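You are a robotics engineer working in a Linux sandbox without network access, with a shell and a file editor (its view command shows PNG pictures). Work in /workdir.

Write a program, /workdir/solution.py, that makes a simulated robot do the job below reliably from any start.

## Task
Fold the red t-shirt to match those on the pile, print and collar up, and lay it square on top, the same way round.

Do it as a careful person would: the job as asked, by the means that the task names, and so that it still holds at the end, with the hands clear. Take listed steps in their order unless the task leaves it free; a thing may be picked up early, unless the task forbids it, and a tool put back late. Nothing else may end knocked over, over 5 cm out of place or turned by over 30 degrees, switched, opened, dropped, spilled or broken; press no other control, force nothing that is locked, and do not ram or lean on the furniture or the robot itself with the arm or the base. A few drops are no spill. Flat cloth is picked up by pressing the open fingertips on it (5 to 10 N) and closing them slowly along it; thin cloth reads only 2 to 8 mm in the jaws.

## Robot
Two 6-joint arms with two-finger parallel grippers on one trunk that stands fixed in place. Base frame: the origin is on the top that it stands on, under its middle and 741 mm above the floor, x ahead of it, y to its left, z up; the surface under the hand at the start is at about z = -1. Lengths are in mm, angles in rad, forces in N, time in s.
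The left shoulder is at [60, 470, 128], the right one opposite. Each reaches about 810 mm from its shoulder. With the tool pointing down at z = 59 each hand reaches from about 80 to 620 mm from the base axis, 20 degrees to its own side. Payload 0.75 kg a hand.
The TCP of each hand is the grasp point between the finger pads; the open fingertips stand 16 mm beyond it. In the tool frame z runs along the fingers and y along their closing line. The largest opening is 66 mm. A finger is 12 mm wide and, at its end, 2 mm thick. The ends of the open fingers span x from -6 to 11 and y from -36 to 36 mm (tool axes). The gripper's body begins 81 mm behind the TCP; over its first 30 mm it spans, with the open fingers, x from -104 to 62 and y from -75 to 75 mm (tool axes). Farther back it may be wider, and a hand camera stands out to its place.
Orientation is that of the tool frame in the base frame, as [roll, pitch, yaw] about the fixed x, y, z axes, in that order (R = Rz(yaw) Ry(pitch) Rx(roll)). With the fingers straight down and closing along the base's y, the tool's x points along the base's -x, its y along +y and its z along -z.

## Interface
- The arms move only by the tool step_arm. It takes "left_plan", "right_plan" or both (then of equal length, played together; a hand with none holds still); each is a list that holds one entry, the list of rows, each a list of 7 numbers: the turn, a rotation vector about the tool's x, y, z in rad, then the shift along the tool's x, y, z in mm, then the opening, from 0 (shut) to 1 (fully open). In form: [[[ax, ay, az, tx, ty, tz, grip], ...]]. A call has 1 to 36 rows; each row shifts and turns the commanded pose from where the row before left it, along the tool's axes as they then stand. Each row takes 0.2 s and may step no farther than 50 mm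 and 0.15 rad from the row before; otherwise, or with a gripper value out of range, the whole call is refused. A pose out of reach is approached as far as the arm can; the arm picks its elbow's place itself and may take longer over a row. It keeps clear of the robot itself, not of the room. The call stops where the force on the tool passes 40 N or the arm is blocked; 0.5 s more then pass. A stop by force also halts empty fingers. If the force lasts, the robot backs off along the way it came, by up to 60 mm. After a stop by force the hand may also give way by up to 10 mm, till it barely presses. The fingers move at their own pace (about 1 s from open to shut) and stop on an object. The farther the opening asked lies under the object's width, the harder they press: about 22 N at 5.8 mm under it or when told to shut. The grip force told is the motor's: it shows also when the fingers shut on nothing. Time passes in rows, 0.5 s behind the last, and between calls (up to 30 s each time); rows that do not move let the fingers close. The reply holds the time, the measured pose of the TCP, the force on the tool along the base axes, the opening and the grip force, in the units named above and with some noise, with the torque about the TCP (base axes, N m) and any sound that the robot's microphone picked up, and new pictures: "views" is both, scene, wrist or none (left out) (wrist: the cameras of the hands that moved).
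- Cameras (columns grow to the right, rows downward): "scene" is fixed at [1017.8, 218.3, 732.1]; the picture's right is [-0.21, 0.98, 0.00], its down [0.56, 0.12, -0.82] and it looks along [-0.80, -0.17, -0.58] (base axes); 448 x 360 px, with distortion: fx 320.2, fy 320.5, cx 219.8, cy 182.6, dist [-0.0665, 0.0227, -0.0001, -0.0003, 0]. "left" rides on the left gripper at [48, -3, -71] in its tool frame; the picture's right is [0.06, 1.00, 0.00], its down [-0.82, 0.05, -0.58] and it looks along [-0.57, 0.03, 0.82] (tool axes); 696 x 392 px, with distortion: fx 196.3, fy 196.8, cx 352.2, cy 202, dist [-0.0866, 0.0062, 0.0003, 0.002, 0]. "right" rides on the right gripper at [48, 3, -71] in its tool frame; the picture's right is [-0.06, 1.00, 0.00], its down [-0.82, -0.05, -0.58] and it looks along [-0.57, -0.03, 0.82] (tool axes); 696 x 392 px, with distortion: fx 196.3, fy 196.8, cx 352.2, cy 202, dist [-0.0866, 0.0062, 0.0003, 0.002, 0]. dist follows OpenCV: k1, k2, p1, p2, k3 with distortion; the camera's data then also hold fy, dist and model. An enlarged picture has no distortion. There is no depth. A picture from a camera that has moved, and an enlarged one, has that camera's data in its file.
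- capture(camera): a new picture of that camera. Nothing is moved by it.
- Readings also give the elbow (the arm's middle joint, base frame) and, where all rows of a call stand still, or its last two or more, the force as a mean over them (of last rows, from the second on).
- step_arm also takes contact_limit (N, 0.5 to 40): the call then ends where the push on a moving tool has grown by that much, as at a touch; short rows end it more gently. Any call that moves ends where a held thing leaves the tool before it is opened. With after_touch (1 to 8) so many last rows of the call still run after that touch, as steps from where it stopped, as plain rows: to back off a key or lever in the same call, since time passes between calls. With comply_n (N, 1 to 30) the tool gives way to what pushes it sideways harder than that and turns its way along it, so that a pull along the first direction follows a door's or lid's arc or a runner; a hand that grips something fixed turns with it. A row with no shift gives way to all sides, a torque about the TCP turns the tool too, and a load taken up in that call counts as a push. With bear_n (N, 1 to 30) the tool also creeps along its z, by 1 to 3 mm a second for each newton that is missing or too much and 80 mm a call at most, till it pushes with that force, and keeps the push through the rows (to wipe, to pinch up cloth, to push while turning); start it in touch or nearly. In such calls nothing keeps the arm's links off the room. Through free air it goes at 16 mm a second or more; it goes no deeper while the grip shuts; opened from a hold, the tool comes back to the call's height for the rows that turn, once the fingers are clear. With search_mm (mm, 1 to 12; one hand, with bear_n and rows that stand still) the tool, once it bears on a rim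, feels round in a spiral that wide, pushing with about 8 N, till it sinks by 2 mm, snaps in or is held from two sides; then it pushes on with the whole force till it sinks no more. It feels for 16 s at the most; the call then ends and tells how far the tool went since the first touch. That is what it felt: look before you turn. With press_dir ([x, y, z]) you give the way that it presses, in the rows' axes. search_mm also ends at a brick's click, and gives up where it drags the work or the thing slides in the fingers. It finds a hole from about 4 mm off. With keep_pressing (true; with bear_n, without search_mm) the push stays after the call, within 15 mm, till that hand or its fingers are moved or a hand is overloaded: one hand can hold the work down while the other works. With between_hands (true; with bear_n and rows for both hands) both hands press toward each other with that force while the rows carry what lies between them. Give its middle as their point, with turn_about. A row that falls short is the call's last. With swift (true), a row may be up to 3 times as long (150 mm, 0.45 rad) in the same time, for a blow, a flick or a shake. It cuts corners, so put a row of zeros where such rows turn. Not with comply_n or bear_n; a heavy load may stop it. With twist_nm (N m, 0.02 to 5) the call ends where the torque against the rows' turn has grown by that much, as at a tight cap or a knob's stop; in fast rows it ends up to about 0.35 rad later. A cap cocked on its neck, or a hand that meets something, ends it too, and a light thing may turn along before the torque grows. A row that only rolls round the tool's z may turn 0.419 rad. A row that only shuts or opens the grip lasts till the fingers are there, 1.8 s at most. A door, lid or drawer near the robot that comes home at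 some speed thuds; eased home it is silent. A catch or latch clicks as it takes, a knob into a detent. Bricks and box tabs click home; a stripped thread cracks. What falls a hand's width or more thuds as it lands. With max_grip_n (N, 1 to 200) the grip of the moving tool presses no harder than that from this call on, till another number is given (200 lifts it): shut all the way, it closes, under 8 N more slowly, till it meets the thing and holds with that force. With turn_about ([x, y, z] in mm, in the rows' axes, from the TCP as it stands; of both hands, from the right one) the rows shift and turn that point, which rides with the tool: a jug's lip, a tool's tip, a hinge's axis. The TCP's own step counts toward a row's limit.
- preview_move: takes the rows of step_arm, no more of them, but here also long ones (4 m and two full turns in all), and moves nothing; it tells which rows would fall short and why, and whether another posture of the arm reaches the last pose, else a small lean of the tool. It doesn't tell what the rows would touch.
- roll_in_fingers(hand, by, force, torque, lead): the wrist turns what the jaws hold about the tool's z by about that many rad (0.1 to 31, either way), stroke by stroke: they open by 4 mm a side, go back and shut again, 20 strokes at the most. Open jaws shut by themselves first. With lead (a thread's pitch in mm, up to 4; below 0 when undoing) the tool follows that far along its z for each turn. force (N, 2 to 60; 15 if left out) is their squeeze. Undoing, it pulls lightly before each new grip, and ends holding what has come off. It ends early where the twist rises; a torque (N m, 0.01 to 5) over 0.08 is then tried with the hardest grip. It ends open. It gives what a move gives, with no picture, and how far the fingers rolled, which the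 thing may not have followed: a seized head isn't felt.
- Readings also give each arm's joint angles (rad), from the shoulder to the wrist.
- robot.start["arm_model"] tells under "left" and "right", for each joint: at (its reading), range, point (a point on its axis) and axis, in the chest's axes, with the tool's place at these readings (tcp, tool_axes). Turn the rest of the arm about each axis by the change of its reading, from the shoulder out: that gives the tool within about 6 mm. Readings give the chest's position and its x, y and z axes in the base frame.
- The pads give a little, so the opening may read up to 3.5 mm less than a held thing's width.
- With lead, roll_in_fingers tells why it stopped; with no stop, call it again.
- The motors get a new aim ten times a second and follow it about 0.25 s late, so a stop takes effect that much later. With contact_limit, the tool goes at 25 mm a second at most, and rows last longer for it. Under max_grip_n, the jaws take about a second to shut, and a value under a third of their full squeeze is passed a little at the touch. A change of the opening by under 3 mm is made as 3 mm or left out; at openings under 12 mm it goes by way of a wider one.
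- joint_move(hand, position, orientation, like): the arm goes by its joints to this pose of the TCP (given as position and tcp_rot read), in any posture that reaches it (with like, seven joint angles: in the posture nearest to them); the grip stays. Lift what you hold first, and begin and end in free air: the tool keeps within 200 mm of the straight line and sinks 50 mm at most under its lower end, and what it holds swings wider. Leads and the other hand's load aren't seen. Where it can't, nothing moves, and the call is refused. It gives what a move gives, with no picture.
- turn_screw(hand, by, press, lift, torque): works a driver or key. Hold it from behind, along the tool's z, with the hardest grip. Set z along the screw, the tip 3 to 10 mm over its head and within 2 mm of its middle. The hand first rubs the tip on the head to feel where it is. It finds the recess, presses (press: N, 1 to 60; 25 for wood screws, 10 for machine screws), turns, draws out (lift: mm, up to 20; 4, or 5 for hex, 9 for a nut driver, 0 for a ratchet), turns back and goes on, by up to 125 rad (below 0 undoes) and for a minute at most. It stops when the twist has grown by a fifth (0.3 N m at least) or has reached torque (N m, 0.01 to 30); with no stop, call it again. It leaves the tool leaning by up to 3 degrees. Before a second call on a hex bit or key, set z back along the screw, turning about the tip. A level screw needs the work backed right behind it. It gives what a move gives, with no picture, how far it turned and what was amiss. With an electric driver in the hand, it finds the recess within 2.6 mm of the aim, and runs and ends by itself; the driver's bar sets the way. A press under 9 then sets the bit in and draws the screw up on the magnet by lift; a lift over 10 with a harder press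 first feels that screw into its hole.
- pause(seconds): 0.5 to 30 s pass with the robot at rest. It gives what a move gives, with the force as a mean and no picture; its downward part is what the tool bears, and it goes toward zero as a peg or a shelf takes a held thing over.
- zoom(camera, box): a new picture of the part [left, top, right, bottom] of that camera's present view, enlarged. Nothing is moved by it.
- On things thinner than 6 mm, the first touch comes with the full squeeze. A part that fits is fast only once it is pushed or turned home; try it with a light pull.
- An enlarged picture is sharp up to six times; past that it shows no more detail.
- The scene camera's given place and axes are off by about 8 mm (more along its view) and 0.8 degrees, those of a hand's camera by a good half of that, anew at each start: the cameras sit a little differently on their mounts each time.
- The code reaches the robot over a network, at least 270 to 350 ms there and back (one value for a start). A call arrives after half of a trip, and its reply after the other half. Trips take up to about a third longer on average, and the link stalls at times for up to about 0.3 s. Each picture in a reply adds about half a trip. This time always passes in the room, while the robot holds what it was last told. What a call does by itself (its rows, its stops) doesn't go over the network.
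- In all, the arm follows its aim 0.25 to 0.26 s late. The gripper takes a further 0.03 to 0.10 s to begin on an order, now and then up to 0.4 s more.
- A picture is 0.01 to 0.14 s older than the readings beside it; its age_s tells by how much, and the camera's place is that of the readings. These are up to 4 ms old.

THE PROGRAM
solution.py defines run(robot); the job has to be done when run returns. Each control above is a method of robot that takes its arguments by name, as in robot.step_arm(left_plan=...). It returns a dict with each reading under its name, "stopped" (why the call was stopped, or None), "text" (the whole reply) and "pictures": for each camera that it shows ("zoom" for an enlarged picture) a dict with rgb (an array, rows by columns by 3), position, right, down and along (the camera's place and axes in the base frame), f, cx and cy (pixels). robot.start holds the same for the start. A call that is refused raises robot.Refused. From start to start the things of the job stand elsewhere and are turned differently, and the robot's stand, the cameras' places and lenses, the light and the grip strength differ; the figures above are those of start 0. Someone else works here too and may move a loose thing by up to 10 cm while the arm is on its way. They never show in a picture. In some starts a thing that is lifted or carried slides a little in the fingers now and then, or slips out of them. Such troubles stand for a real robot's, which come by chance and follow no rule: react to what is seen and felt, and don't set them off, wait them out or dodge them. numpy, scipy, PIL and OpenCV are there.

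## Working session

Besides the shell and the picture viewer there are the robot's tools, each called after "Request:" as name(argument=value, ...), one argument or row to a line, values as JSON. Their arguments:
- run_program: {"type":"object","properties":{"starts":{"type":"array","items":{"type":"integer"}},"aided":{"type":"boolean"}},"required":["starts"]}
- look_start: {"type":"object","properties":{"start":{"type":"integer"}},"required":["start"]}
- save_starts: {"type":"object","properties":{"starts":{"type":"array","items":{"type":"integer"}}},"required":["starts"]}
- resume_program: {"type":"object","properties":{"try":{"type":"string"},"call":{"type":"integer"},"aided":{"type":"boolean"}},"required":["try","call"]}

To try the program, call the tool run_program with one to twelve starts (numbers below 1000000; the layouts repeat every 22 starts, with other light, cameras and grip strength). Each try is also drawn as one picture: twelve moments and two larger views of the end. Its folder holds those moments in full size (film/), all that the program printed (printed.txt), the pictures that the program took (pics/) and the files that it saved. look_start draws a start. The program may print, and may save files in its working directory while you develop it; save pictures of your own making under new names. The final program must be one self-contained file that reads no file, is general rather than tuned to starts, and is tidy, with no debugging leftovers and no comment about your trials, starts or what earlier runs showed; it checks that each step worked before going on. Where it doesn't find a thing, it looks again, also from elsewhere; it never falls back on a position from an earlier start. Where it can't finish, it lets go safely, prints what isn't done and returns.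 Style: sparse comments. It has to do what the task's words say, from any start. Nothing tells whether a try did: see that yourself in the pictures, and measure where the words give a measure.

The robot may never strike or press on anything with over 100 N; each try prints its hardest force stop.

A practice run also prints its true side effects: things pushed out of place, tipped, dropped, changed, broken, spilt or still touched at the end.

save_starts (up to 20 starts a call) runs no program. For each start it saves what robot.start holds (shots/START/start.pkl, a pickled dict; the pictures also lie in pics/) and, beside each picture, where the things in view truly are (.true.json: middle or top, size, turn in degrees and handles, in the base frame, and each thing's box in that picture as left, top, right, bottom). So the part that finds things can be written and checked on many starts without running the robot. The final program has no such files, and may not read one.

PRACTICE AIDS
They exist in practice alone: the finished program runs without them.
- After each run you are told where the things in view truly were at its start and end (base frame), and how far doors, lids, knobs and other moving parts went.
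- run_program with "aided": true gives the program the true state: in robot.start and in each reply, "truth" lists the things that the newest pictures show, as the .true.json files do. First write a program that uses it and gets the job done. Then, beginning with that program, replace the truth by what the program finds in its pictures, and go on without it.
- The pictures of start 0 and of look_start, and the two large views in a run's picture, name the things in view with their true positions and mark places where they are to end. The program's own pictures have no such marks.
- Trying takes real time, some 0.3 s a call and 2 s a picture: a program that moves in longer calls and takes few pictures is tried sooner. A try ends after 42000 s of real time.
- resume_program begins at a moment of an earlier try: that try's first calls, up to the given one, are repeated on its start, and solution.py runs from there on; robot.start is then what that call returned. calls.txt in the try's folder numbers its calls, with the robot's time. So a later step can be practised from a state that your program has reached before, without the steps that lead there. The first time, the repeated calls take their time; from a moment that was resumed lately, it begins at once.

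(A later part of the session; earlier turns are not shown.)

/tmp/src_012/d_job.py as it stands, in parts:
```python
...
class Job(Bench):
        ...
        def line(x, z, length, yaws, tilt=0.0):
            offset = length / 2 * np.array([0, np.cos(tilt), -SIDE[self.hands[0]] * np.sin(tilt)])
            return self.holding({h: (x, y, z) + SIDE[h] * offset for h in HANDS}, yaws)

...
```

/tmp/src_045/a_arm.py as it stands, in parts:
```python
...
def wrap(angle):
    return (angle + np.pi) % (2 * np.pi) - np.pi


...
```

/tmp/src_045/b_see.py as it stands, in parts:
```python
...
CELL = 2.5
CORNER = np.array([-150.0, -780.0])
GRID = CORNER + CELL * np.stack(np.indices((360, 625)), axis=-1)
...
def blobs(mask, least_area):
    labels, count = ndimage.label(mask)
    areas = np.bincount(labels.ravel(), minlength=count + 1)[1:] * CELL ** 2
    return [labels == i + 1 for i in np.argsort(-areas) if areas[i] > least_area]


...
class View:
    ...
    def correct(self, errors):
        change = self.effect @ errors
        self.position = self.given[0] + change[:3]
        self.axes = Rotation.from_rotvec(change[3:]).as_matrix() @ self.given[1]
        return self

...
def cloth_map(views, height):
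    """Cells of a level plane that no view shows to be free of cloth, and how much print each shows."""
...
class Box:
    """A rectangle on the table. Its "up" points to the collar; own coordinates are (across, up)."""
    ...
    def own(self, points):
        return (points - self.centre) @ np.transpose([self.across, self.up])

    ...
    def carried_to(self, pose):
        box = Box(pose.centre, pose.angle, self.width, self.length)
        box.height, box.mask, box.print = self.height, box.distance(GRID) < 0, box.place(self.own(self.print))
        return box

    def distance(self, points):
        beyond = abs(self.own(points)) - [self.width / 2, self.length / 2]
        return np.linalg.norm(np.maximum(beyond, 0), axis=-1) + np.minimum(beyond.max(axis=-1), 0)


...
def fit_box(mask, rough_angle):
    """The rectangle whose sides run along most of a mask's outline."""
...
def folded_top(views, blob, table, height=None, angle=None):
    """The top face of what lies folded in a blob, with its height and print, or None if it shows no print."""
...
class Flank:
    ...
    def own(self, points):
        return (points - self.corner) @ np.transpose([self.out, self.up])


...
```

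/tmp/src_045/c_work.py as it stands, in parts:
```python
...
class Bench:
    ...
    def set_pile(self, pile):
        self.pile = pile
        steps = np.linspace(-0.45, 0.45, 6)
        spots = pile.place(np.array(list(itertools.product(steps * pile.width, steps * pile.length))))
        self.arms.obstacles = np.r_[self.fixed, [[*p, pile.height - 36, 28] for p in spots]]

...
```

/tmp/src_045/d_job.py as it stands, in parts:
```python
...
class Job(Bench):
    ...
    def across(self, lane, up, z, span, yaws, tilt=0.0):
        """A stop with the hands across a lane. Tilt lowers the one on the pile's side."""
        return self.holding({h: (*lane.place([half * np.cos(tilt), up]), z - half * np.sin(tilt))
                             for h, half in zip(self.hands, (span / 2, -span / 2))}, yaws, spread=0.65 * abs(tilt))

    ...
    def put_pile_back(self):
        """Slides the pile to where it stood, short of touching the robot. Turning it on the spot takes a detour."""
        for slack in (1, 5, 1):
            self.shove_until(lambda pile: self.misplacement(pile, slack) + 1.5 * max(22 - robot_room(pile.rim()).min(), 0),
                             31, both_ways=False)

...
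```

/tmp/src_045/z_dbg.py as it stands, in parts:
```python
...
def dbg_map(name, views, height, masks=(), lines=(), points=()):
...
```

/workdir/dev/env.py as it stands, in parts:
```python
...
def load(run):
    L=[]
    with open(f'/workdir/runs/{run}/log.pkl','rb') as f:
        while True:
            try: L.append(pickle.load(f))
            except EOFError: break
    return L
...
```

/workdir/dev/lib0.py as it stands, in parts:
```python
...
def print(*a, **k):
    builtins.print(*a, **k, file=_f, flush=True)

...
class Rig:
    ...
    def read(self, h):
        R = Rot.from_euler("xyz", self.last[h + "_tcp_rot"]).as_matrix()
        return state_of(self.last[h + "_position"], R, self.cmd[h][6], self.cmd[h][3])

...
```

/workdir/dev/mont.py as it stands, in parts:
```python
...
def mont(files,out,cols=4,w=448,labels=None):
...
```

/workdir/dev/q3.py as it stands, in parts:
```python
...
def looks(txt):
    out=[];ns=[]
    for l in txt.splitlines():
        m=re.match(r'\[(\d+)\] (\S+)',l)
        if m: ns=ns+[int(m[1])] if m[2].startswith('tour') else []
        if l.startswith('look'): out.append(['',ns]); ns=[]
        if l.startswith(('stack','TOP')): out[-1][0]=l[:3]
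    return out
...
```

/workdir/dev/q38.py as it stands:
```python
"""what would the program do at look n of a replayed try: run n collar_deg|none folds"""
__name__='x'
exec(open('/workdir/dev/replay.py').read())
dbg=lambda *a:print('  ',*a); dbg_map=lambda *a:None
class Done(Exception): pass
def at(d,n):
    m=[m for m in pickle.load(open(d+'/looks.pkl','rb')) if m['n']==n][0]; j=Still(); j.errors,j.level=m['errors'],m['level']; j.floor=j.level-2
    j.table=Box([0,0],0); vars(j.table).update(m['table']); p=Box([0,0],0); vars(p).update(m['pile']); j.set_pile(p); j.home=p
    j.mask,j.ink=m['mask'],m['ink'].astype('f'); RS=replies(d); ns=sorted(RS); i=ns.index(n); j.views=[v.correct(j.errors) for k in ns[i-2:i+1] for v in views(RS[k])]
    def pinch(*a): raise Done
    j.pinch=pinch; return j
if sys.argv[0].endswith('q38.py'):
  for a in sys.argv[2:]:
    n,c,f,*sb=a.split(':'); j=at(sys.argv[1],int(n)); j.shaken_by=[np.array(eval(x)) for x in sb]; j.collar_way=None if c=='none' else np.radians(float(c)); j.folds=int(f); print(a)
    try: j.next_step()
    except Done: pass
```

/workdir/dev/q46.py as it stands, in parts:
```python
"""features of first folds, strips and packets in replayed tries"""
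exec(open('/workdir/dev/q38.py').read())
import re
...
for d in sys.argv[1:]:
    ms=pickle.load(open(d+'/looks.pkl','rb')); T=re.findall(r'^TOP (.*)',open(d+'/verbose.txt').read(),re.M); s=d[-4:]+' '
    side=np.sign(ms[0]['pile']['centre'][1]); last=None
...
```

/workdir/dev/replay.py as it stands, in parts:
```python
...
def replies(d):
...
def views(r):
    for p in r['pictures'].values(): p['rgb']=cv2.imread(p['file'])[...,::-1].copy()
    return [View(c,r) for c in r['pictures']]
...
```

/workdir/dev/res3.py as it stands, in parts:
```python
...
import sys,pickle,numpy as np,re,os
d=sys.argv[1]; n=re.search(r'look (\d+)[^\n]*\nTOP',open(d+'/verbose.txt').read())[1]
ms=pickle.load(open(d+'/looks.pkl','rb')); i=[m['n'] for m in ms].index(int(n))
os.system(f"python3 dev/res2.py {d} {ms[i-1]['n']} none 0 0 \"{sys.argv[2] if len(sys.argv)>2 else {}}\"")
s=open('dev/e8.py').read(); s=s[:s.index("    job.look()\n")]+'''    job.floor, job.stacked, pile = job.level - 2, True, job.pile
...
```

View /workdir/pics/a.png

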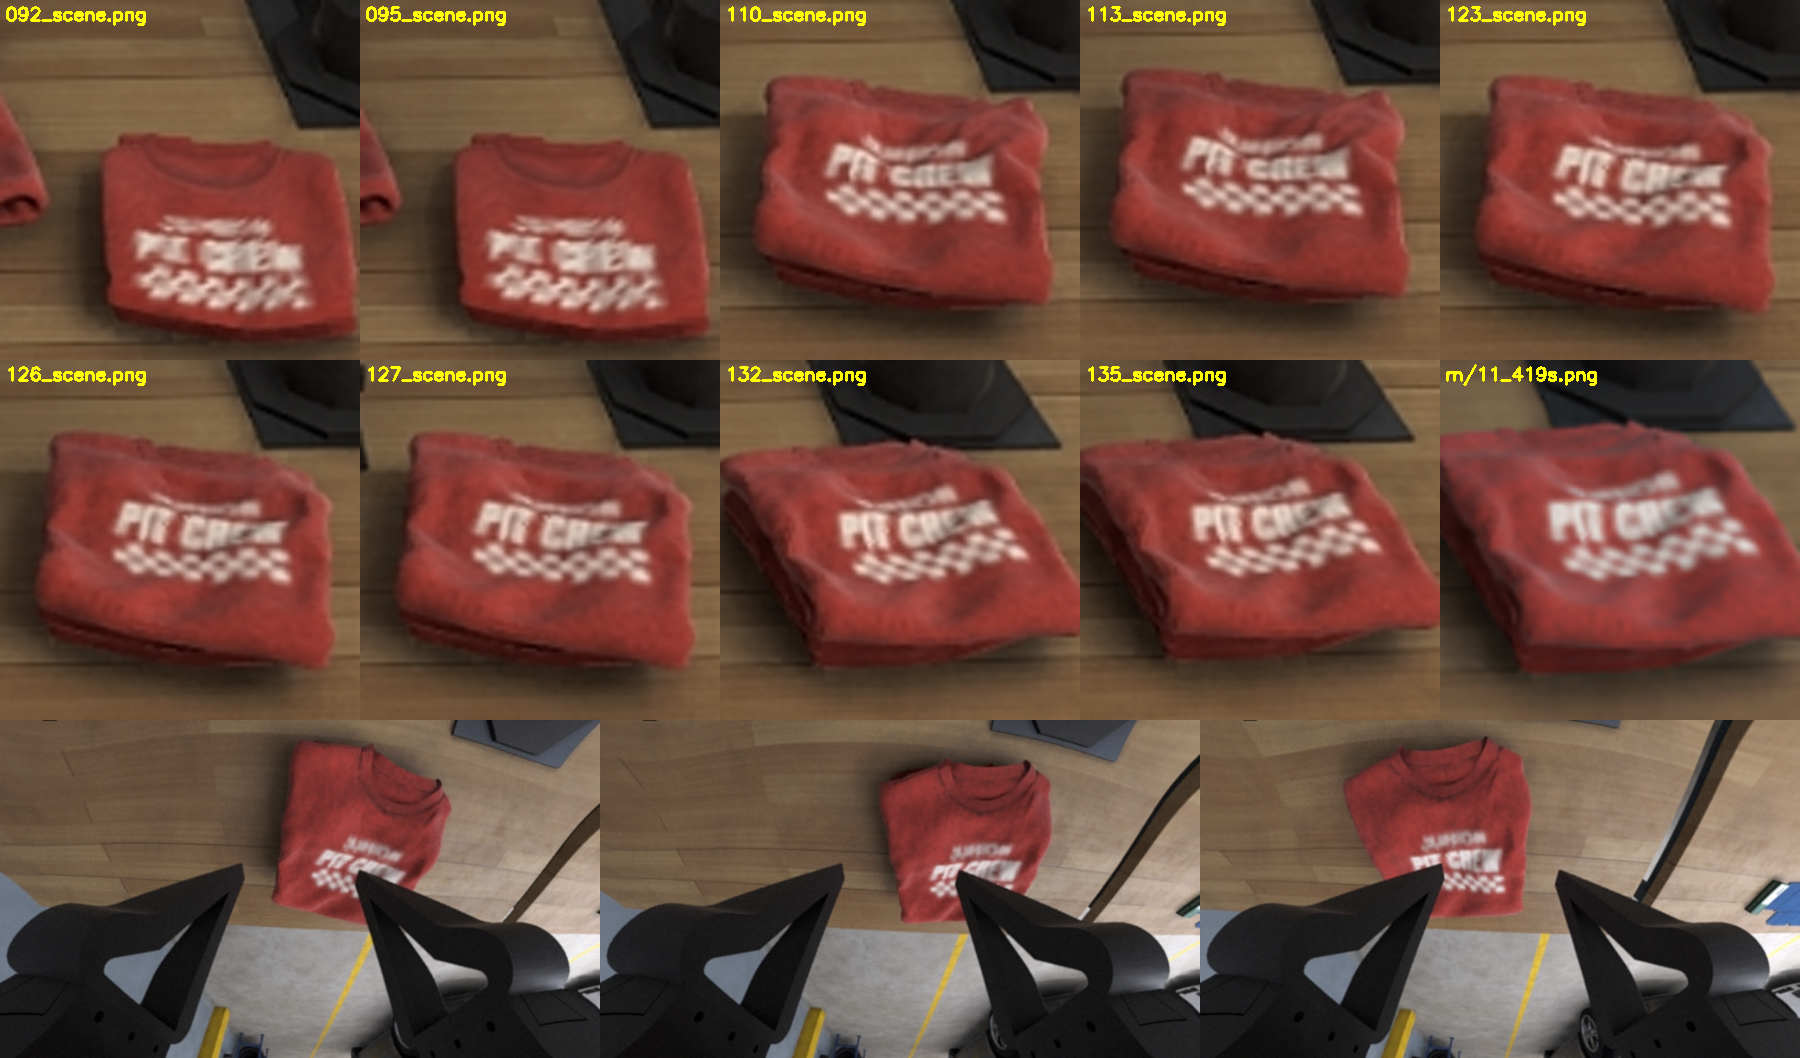

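```bash
cd /workdir && grep -n "^FINGER" src/*.py; cat > dev/q47.py <<'E'
"""the push that puts the pile back"""
exec(open('/workdir/dev/q38.py').read())
import re
dbg=lambda *a:None
for d in sys.argv[1:]:
    n=re.findall(r'look (\d+)[^\n]*\nTOP',open(d+'/verbose.txt').read())[-1]
    j=at(d,int(n)); h=pickle.load(open(d+'/looks.pkl','rb'))[0]['pile']; j.home=Box(h['centre'],h['angle']); j.stacked=True; j.mask=j.mask&False
    out=[]; op=j.pushing; last=[]
    def pushing(p,*a):
        r=op(p,*a); last.append((p,r)); return r
    j.pushing=pushing; j.arms.travel=j.arms.move=j.check_unmoved=j.arms.would_fall_short=j.pictures=lambda *a,**k:None
    def look(*a):
        p,r=last[-1]; (h,s),=r[2].items(); out.append(f'{h} lean {np.hypot(*s[4:6]):.2f} {np.linalg.norm(p[-1].centre-p[0].centre):.0f}mm'); j.set_pile(j.pile.carried_to(p[-1]))
    j.look=look; j.put_pile_back(); print(d[-4:],out,(j.pile.centre-j.home.centre).round(),np.degrees(wrap(j.pile.angle-j.home.angle)).round(),flush=True)
E
(python3 dev/q47.py runs/045_start22[57]* > /tmp/o1 2>&1 & python3 dev/q47.py runs/045_start226* > /tmp/o2 2>&1; wait); cat /tmp/o1 /tmp/o2 | cut -c1-200
```

```text
src/a_arm.py:23:FINGERTIP, JAWS = 16.0, 66.0
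src/b_see.py:7:FINGER = np.array([[x * (10.5 + 0.25 * back), y * (4 + 0.5 * back), -back]
2255 ['left lean 0.50 180mm'] [ 4. -7.] 1.0
2256 ['left lean 0.50 90mm'] [-3.  8.] -3.0
2257 ['right lean 0.50 119mm'] [ 1. -1.] 2.0
2258 ['left lean 0.50 75mm'] [ 4. -7.] -3.0
2259 ['left lean 0.50 240mm'] [-5. -4.] 2.0
2275 [] [0. 1.] 0.0
2260 ['left lean 0.50 45mm'] [-1.  1.] 2.0
2261 ['left lean 0.50 60mm'] [-2. -4.] 3.0
2262 ['left lean 0.50 60mm'] [-1. -0.] 5.0
2263 ['left lean 0.50 45mm', 'left lean 0.50 45mm'] [-4.  4.] -2.0
2264 ['left lean 0.50 75mm'] [21. -4.] -4.0
2265 ['left lean 0.50 89mm'] [24. -7.] -4.0
```

```bash
cd /workdir && cat > dev/q48.py <<'E'
"""final top view with the true pile: run:start_x,y,deg:end_x,y,deg"""
exec(open('/workdir/dev/q38.py').read().replace("; dbg_map=lambda *a:None",""))
dbg=lambda *a:None
ims=[];labs=[]
for a in sys.argv[2:]:
    s,t0,t1=a.split(':'); t0,t1=np.array(eval(t0),float),np.array(eval(t1),float); d=f'runs/{sys.argv[1]}_start{s}'
    ms=pickle.load(open(d+'/looks.pkl','rb')); m=ms[-1]; RS=replies(d); ns=sorted(RS); i=ns.index(m['n'])
    V=[v.correct(m['errors']) for k in ns[i-2:i+4] for v in views(RS[k])]; p0=ms[0]['pile']
    true=Box(p0['centre']+t1[:2]-t0[:2],p0['angle']+np.radians(t1[2]-t0[2]),215,244)
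    cloth=cloth_map(V,m['level']+6)[0]; top=folded_top(V,cloth&(true.distance(GRID)<80),m['level'],angle=true.angle)
    face=blobs(cloth_map(V,p0['height']+12)[0]&(true.distance(GRID)<80),15000)[0]
    low,high=np.percentile(true.own(GRID[face]),[.1,99.9],axis=0); b=fit_box(face,true.angle)
    print(s,'centre',true.own(b.centre).round(),f'{b.width:.0f}x{b.length:.0f} {np.degrees(wrap(b.angle-true.angle)):.0f}deg','beyond',(np.array([-low,high])-[107.5,122]).T.ravel().round(),'h',top.height-m['level'],flush=True)
    im=cv2.copyMakeBorder(dbg_map('',V,p0['height']+14,[],[true]),200,200,200,200,cv2.BORDER_CONSTANT); r,q=((true.centre-CORNER)/CELL*2).astype(int)+200
    ims.append(im[r-140:r+140,q-140:q+140]); labs.append(s)
mont(ims,'/workdir/pics/a.png',4,380,labs)
E
python3 dev/q48.py 045 2255:325,448,92:328,450,87 2256:349,141,87:347,147,88 2257:209,-202,-125:193,-220,-119 2258:230,196,60:244,185,63 2259:395,464,88:388,457,85 2260:349,290,67:348,291,63 2261:337,330,67:334,320,64 2262:294,278,107:296,277,105 2263:285,202,120:290,172,114 2264:272,302,82:290,295,74 2265:314,346,118:337,337,98 2275:219,-259,-104:218,-258,-104
```

```text
2255 centre [-3.  8.] 224x235 6deg beyond [ 19.   5. -12.  16.] h 64.0
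2256 centre [-3. -7.] 230x224 -2deg beyond [12. 12. -1. -7.] h 62.0
2257 centre [ 7. -4.] 217x236 -1deg beyond [-4. 12.  3. -4.] h 60.0
2258 centre [-8. -1.] 223x226 0deg beyond [17. -3. -6.  2.] h 62.0
2259 centre [-2. -2.] 218x232 2deg beyond [15.  3. -3. -2.] h 66.0
2260 centre [-4. -0.] 216x236 4deg beyond [16.  1. -2.  2.] h 66.0
2261 centre [-0. -1.] 212x240 0deg beyond [-1.  3.  2.  2.] h 72.0
2262 centre [1. 3.] 234x241 -1deg beyond [10. 19. -2.  7.] h 60.0
2263 centre [ 4. -5.] 228x243 3deg beyond [ 7. 16.  6. -1.] h 56.0
2264 centre [ 2. -4.] 213x240 2deg beyond [3. 5. 1. 9.] h 64.0
2265 centre [14. -8.] 230x251 0deg beyond [-3. 27. 12. -3.] h 58.0
2275 centre [10.  1.] 237x241 1deg beyond [10. 31.  0.  2.] h 68.0
```

View /workdir/pics/a.png

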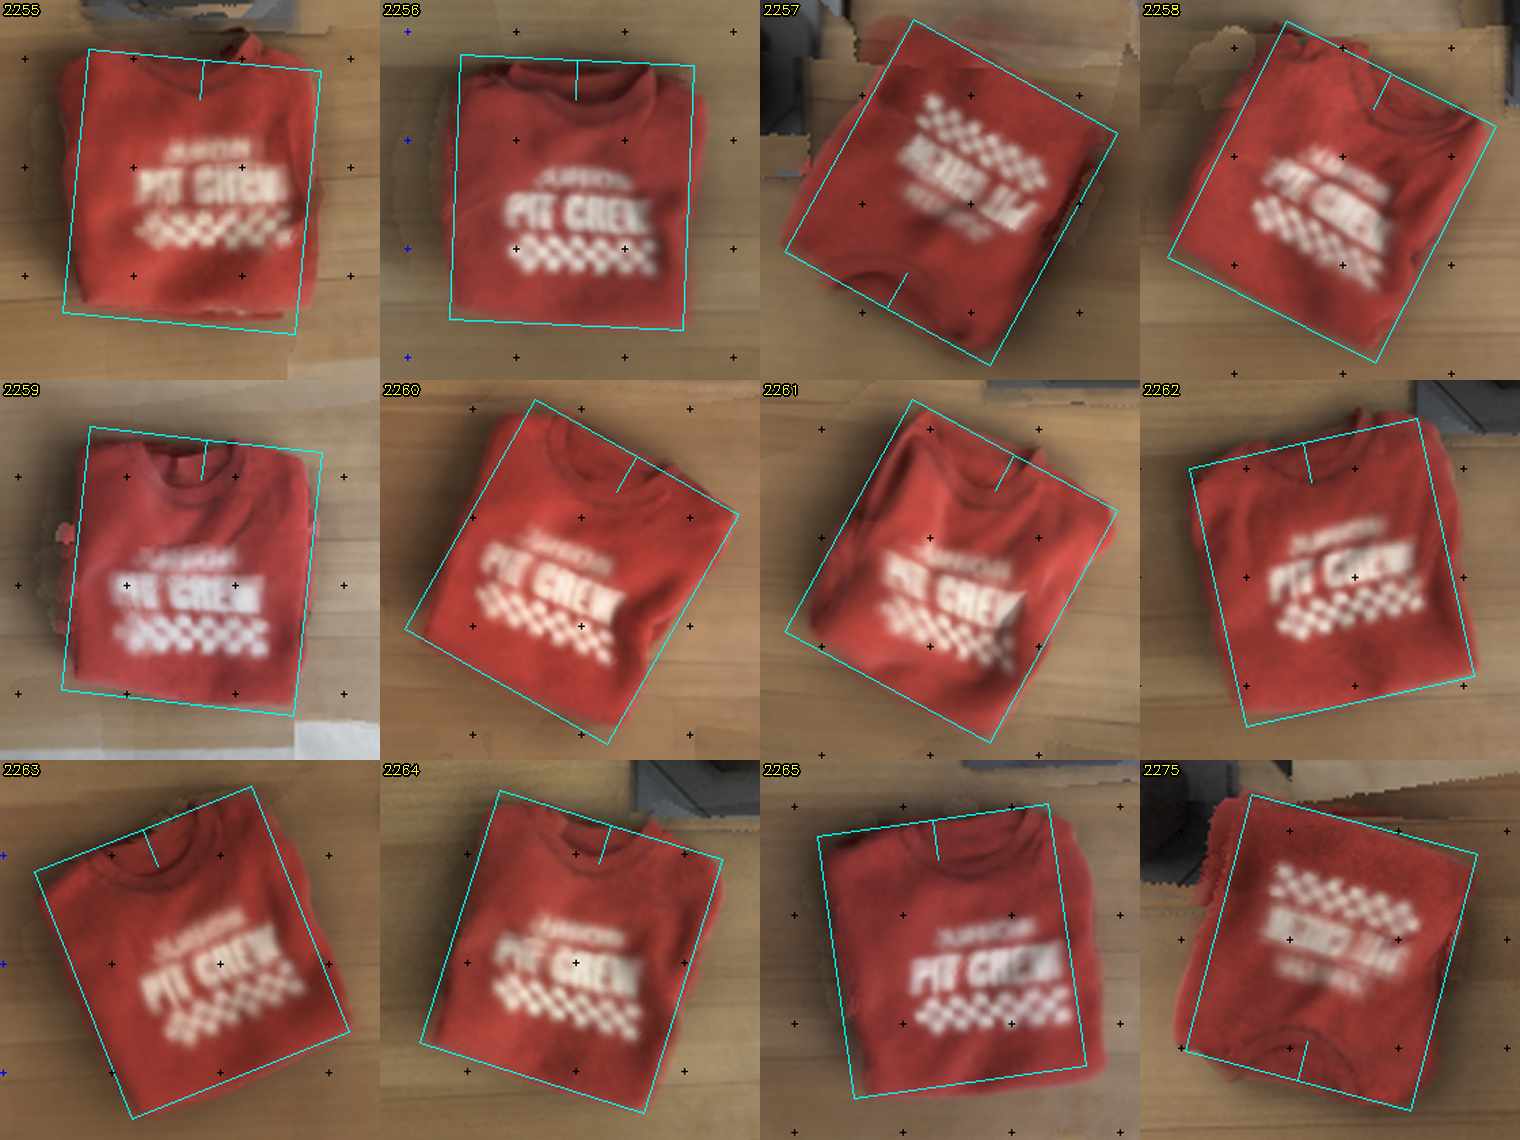

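```bash
cd /workdir && cat > dev/q49.py <<'E'
"""inner and far foot of the pile before and after stacking"""
exec(open('/workdir/dev/q38.py').read())
import re
def foot(cloth,pile):
    a,u=pile.own(GRID[cloth&(pile.distance(GRID)<45)]).T; s=-np.sign(pile.centre[1]*pile.across[1]); e=np.sign(pile.up[0])
    return [np.round([s*np.median([(s*a[abs(u-r)<4]).max() for r in rs])-s*pile.width/2 for rs in(range(-80,0,8),range(0,80,8))]),
            np.round(e*np.median([(e*u[abs(a-r)<4]).max() for r in range(-64,65,8)])-e*pile.length/2)]
for d in sys.argv[1:]:
    ms=pickle.load(open(d+'/looks.pkl','rb')); tops=[int(n) for n in re.findall(r'look (\d+)[^\n]*\nTOP',open(d+'/verbose.txt').read())]
    i=[m['n'] for m in ms].index(tops[0]); RS=replies(d); ns=sorted(RS); p=ms[i-1]['pile']; p=Box(p['centre'],p['angle'],p['width'],p['length']); out=[]
    for m in ms[i-1:i+len(tops)]:
        k=ns.index(m['n']); V=[v.correct(m['errors']) for k in ns[k-2:k+1] for v in views(RS[k])]
        out+=[*foot(cloth_map(V,m['level']+6)[0],p),'|']
    print(d[-4:],*out,flush=True)
E
(python3 dev/q49.py runs/045_start* > /tmp/o1 2>&1 & python3 dev/q49.py runs/040_start* > /tmp/o2 2>&1; wait); cat /tmp/o1 /tmp/o2 | cut -c1-200;  python3 - <<'E'
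import cv2,numpy as np,glob
d='/workdir/runs/045_start2265/pics/'
a=[cv2.resize(cv2.imread(d+f'{n}_scene.png')[185:290,190:300],(440,420),interpolation=cv2.INTER_CUBIC) for n in ('095','113','126')]
for i in a:
    for x in range(40,440,40): cv2.line(i,(x,330),(x,420),(255,255,0),1)
cv2.imwrite('/workdir/pics/a.png',np.hstack(a))
E
```

```text
2255 [-1. -3.] -7.0 | [-20. -38.] -7.0 | [-20. -34.] -8.0 |
2256 [ -2. -43.] 0.0 | [-22. -25.] 0.0 |
2257 [-0. -3.] 9.0 | [ 0. -3.] 14.0 |
2258 [0. 2.] 5.0 | [-27. -29.] 5.0 |
2259 [ 7. -2.] -12.0 | [-20. -22.] -11.0 |
2260 [7. 4.] 5.0 | [9. 5.] 5.0 |
2261 [ 0. -4.] 2.0 | [ -8. -11.] 3.0 |
2262 [  5. -44.] -2.0 | [-18. -23.] -2.0 |
2263 [ 8. -4.] 2.0 | [-28. -35.] 1.0 | [ -5. -14.] 0.0 |
2264 [-45. -11.] 2.0 | [-11. -26.] 2.0 |
2265 [ 5. -4.] 4.0 | [-28. -30.] -2.0 | [-20. -22.] -1.0 |
2275 [ 3. -0.] 8.0 | [ 1. -2.] 12.0 |
2244 [ 3. -1.] 4.0 | [ 2. -5.] 3.0 |
2245 [ 9. -3.] -4.0 | [-14. -14.] -5.0 |
Traceback (most recent call last):
  File "/workdir/dev/q49.py", line 13, in <module>
    out+=[*foot(cloth_map(V,m['level']+6)[0],p),'|']
           ~~~~^^^^^^^^^^^^^^^^^^^^^^^^^^^^^^^^
  File "/workdir/dev/q49.py", line 7, in foot
    np.round(e*np.median([(e*u[abs(a-r)<4]).max() for r in range(-64,65,8)])-e*pile.length/2)]
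                          ~~~~~~~~~~~~~~~~~~~~~^^
ValueError: zero-size array to reduction operation maximum which has no identity
```

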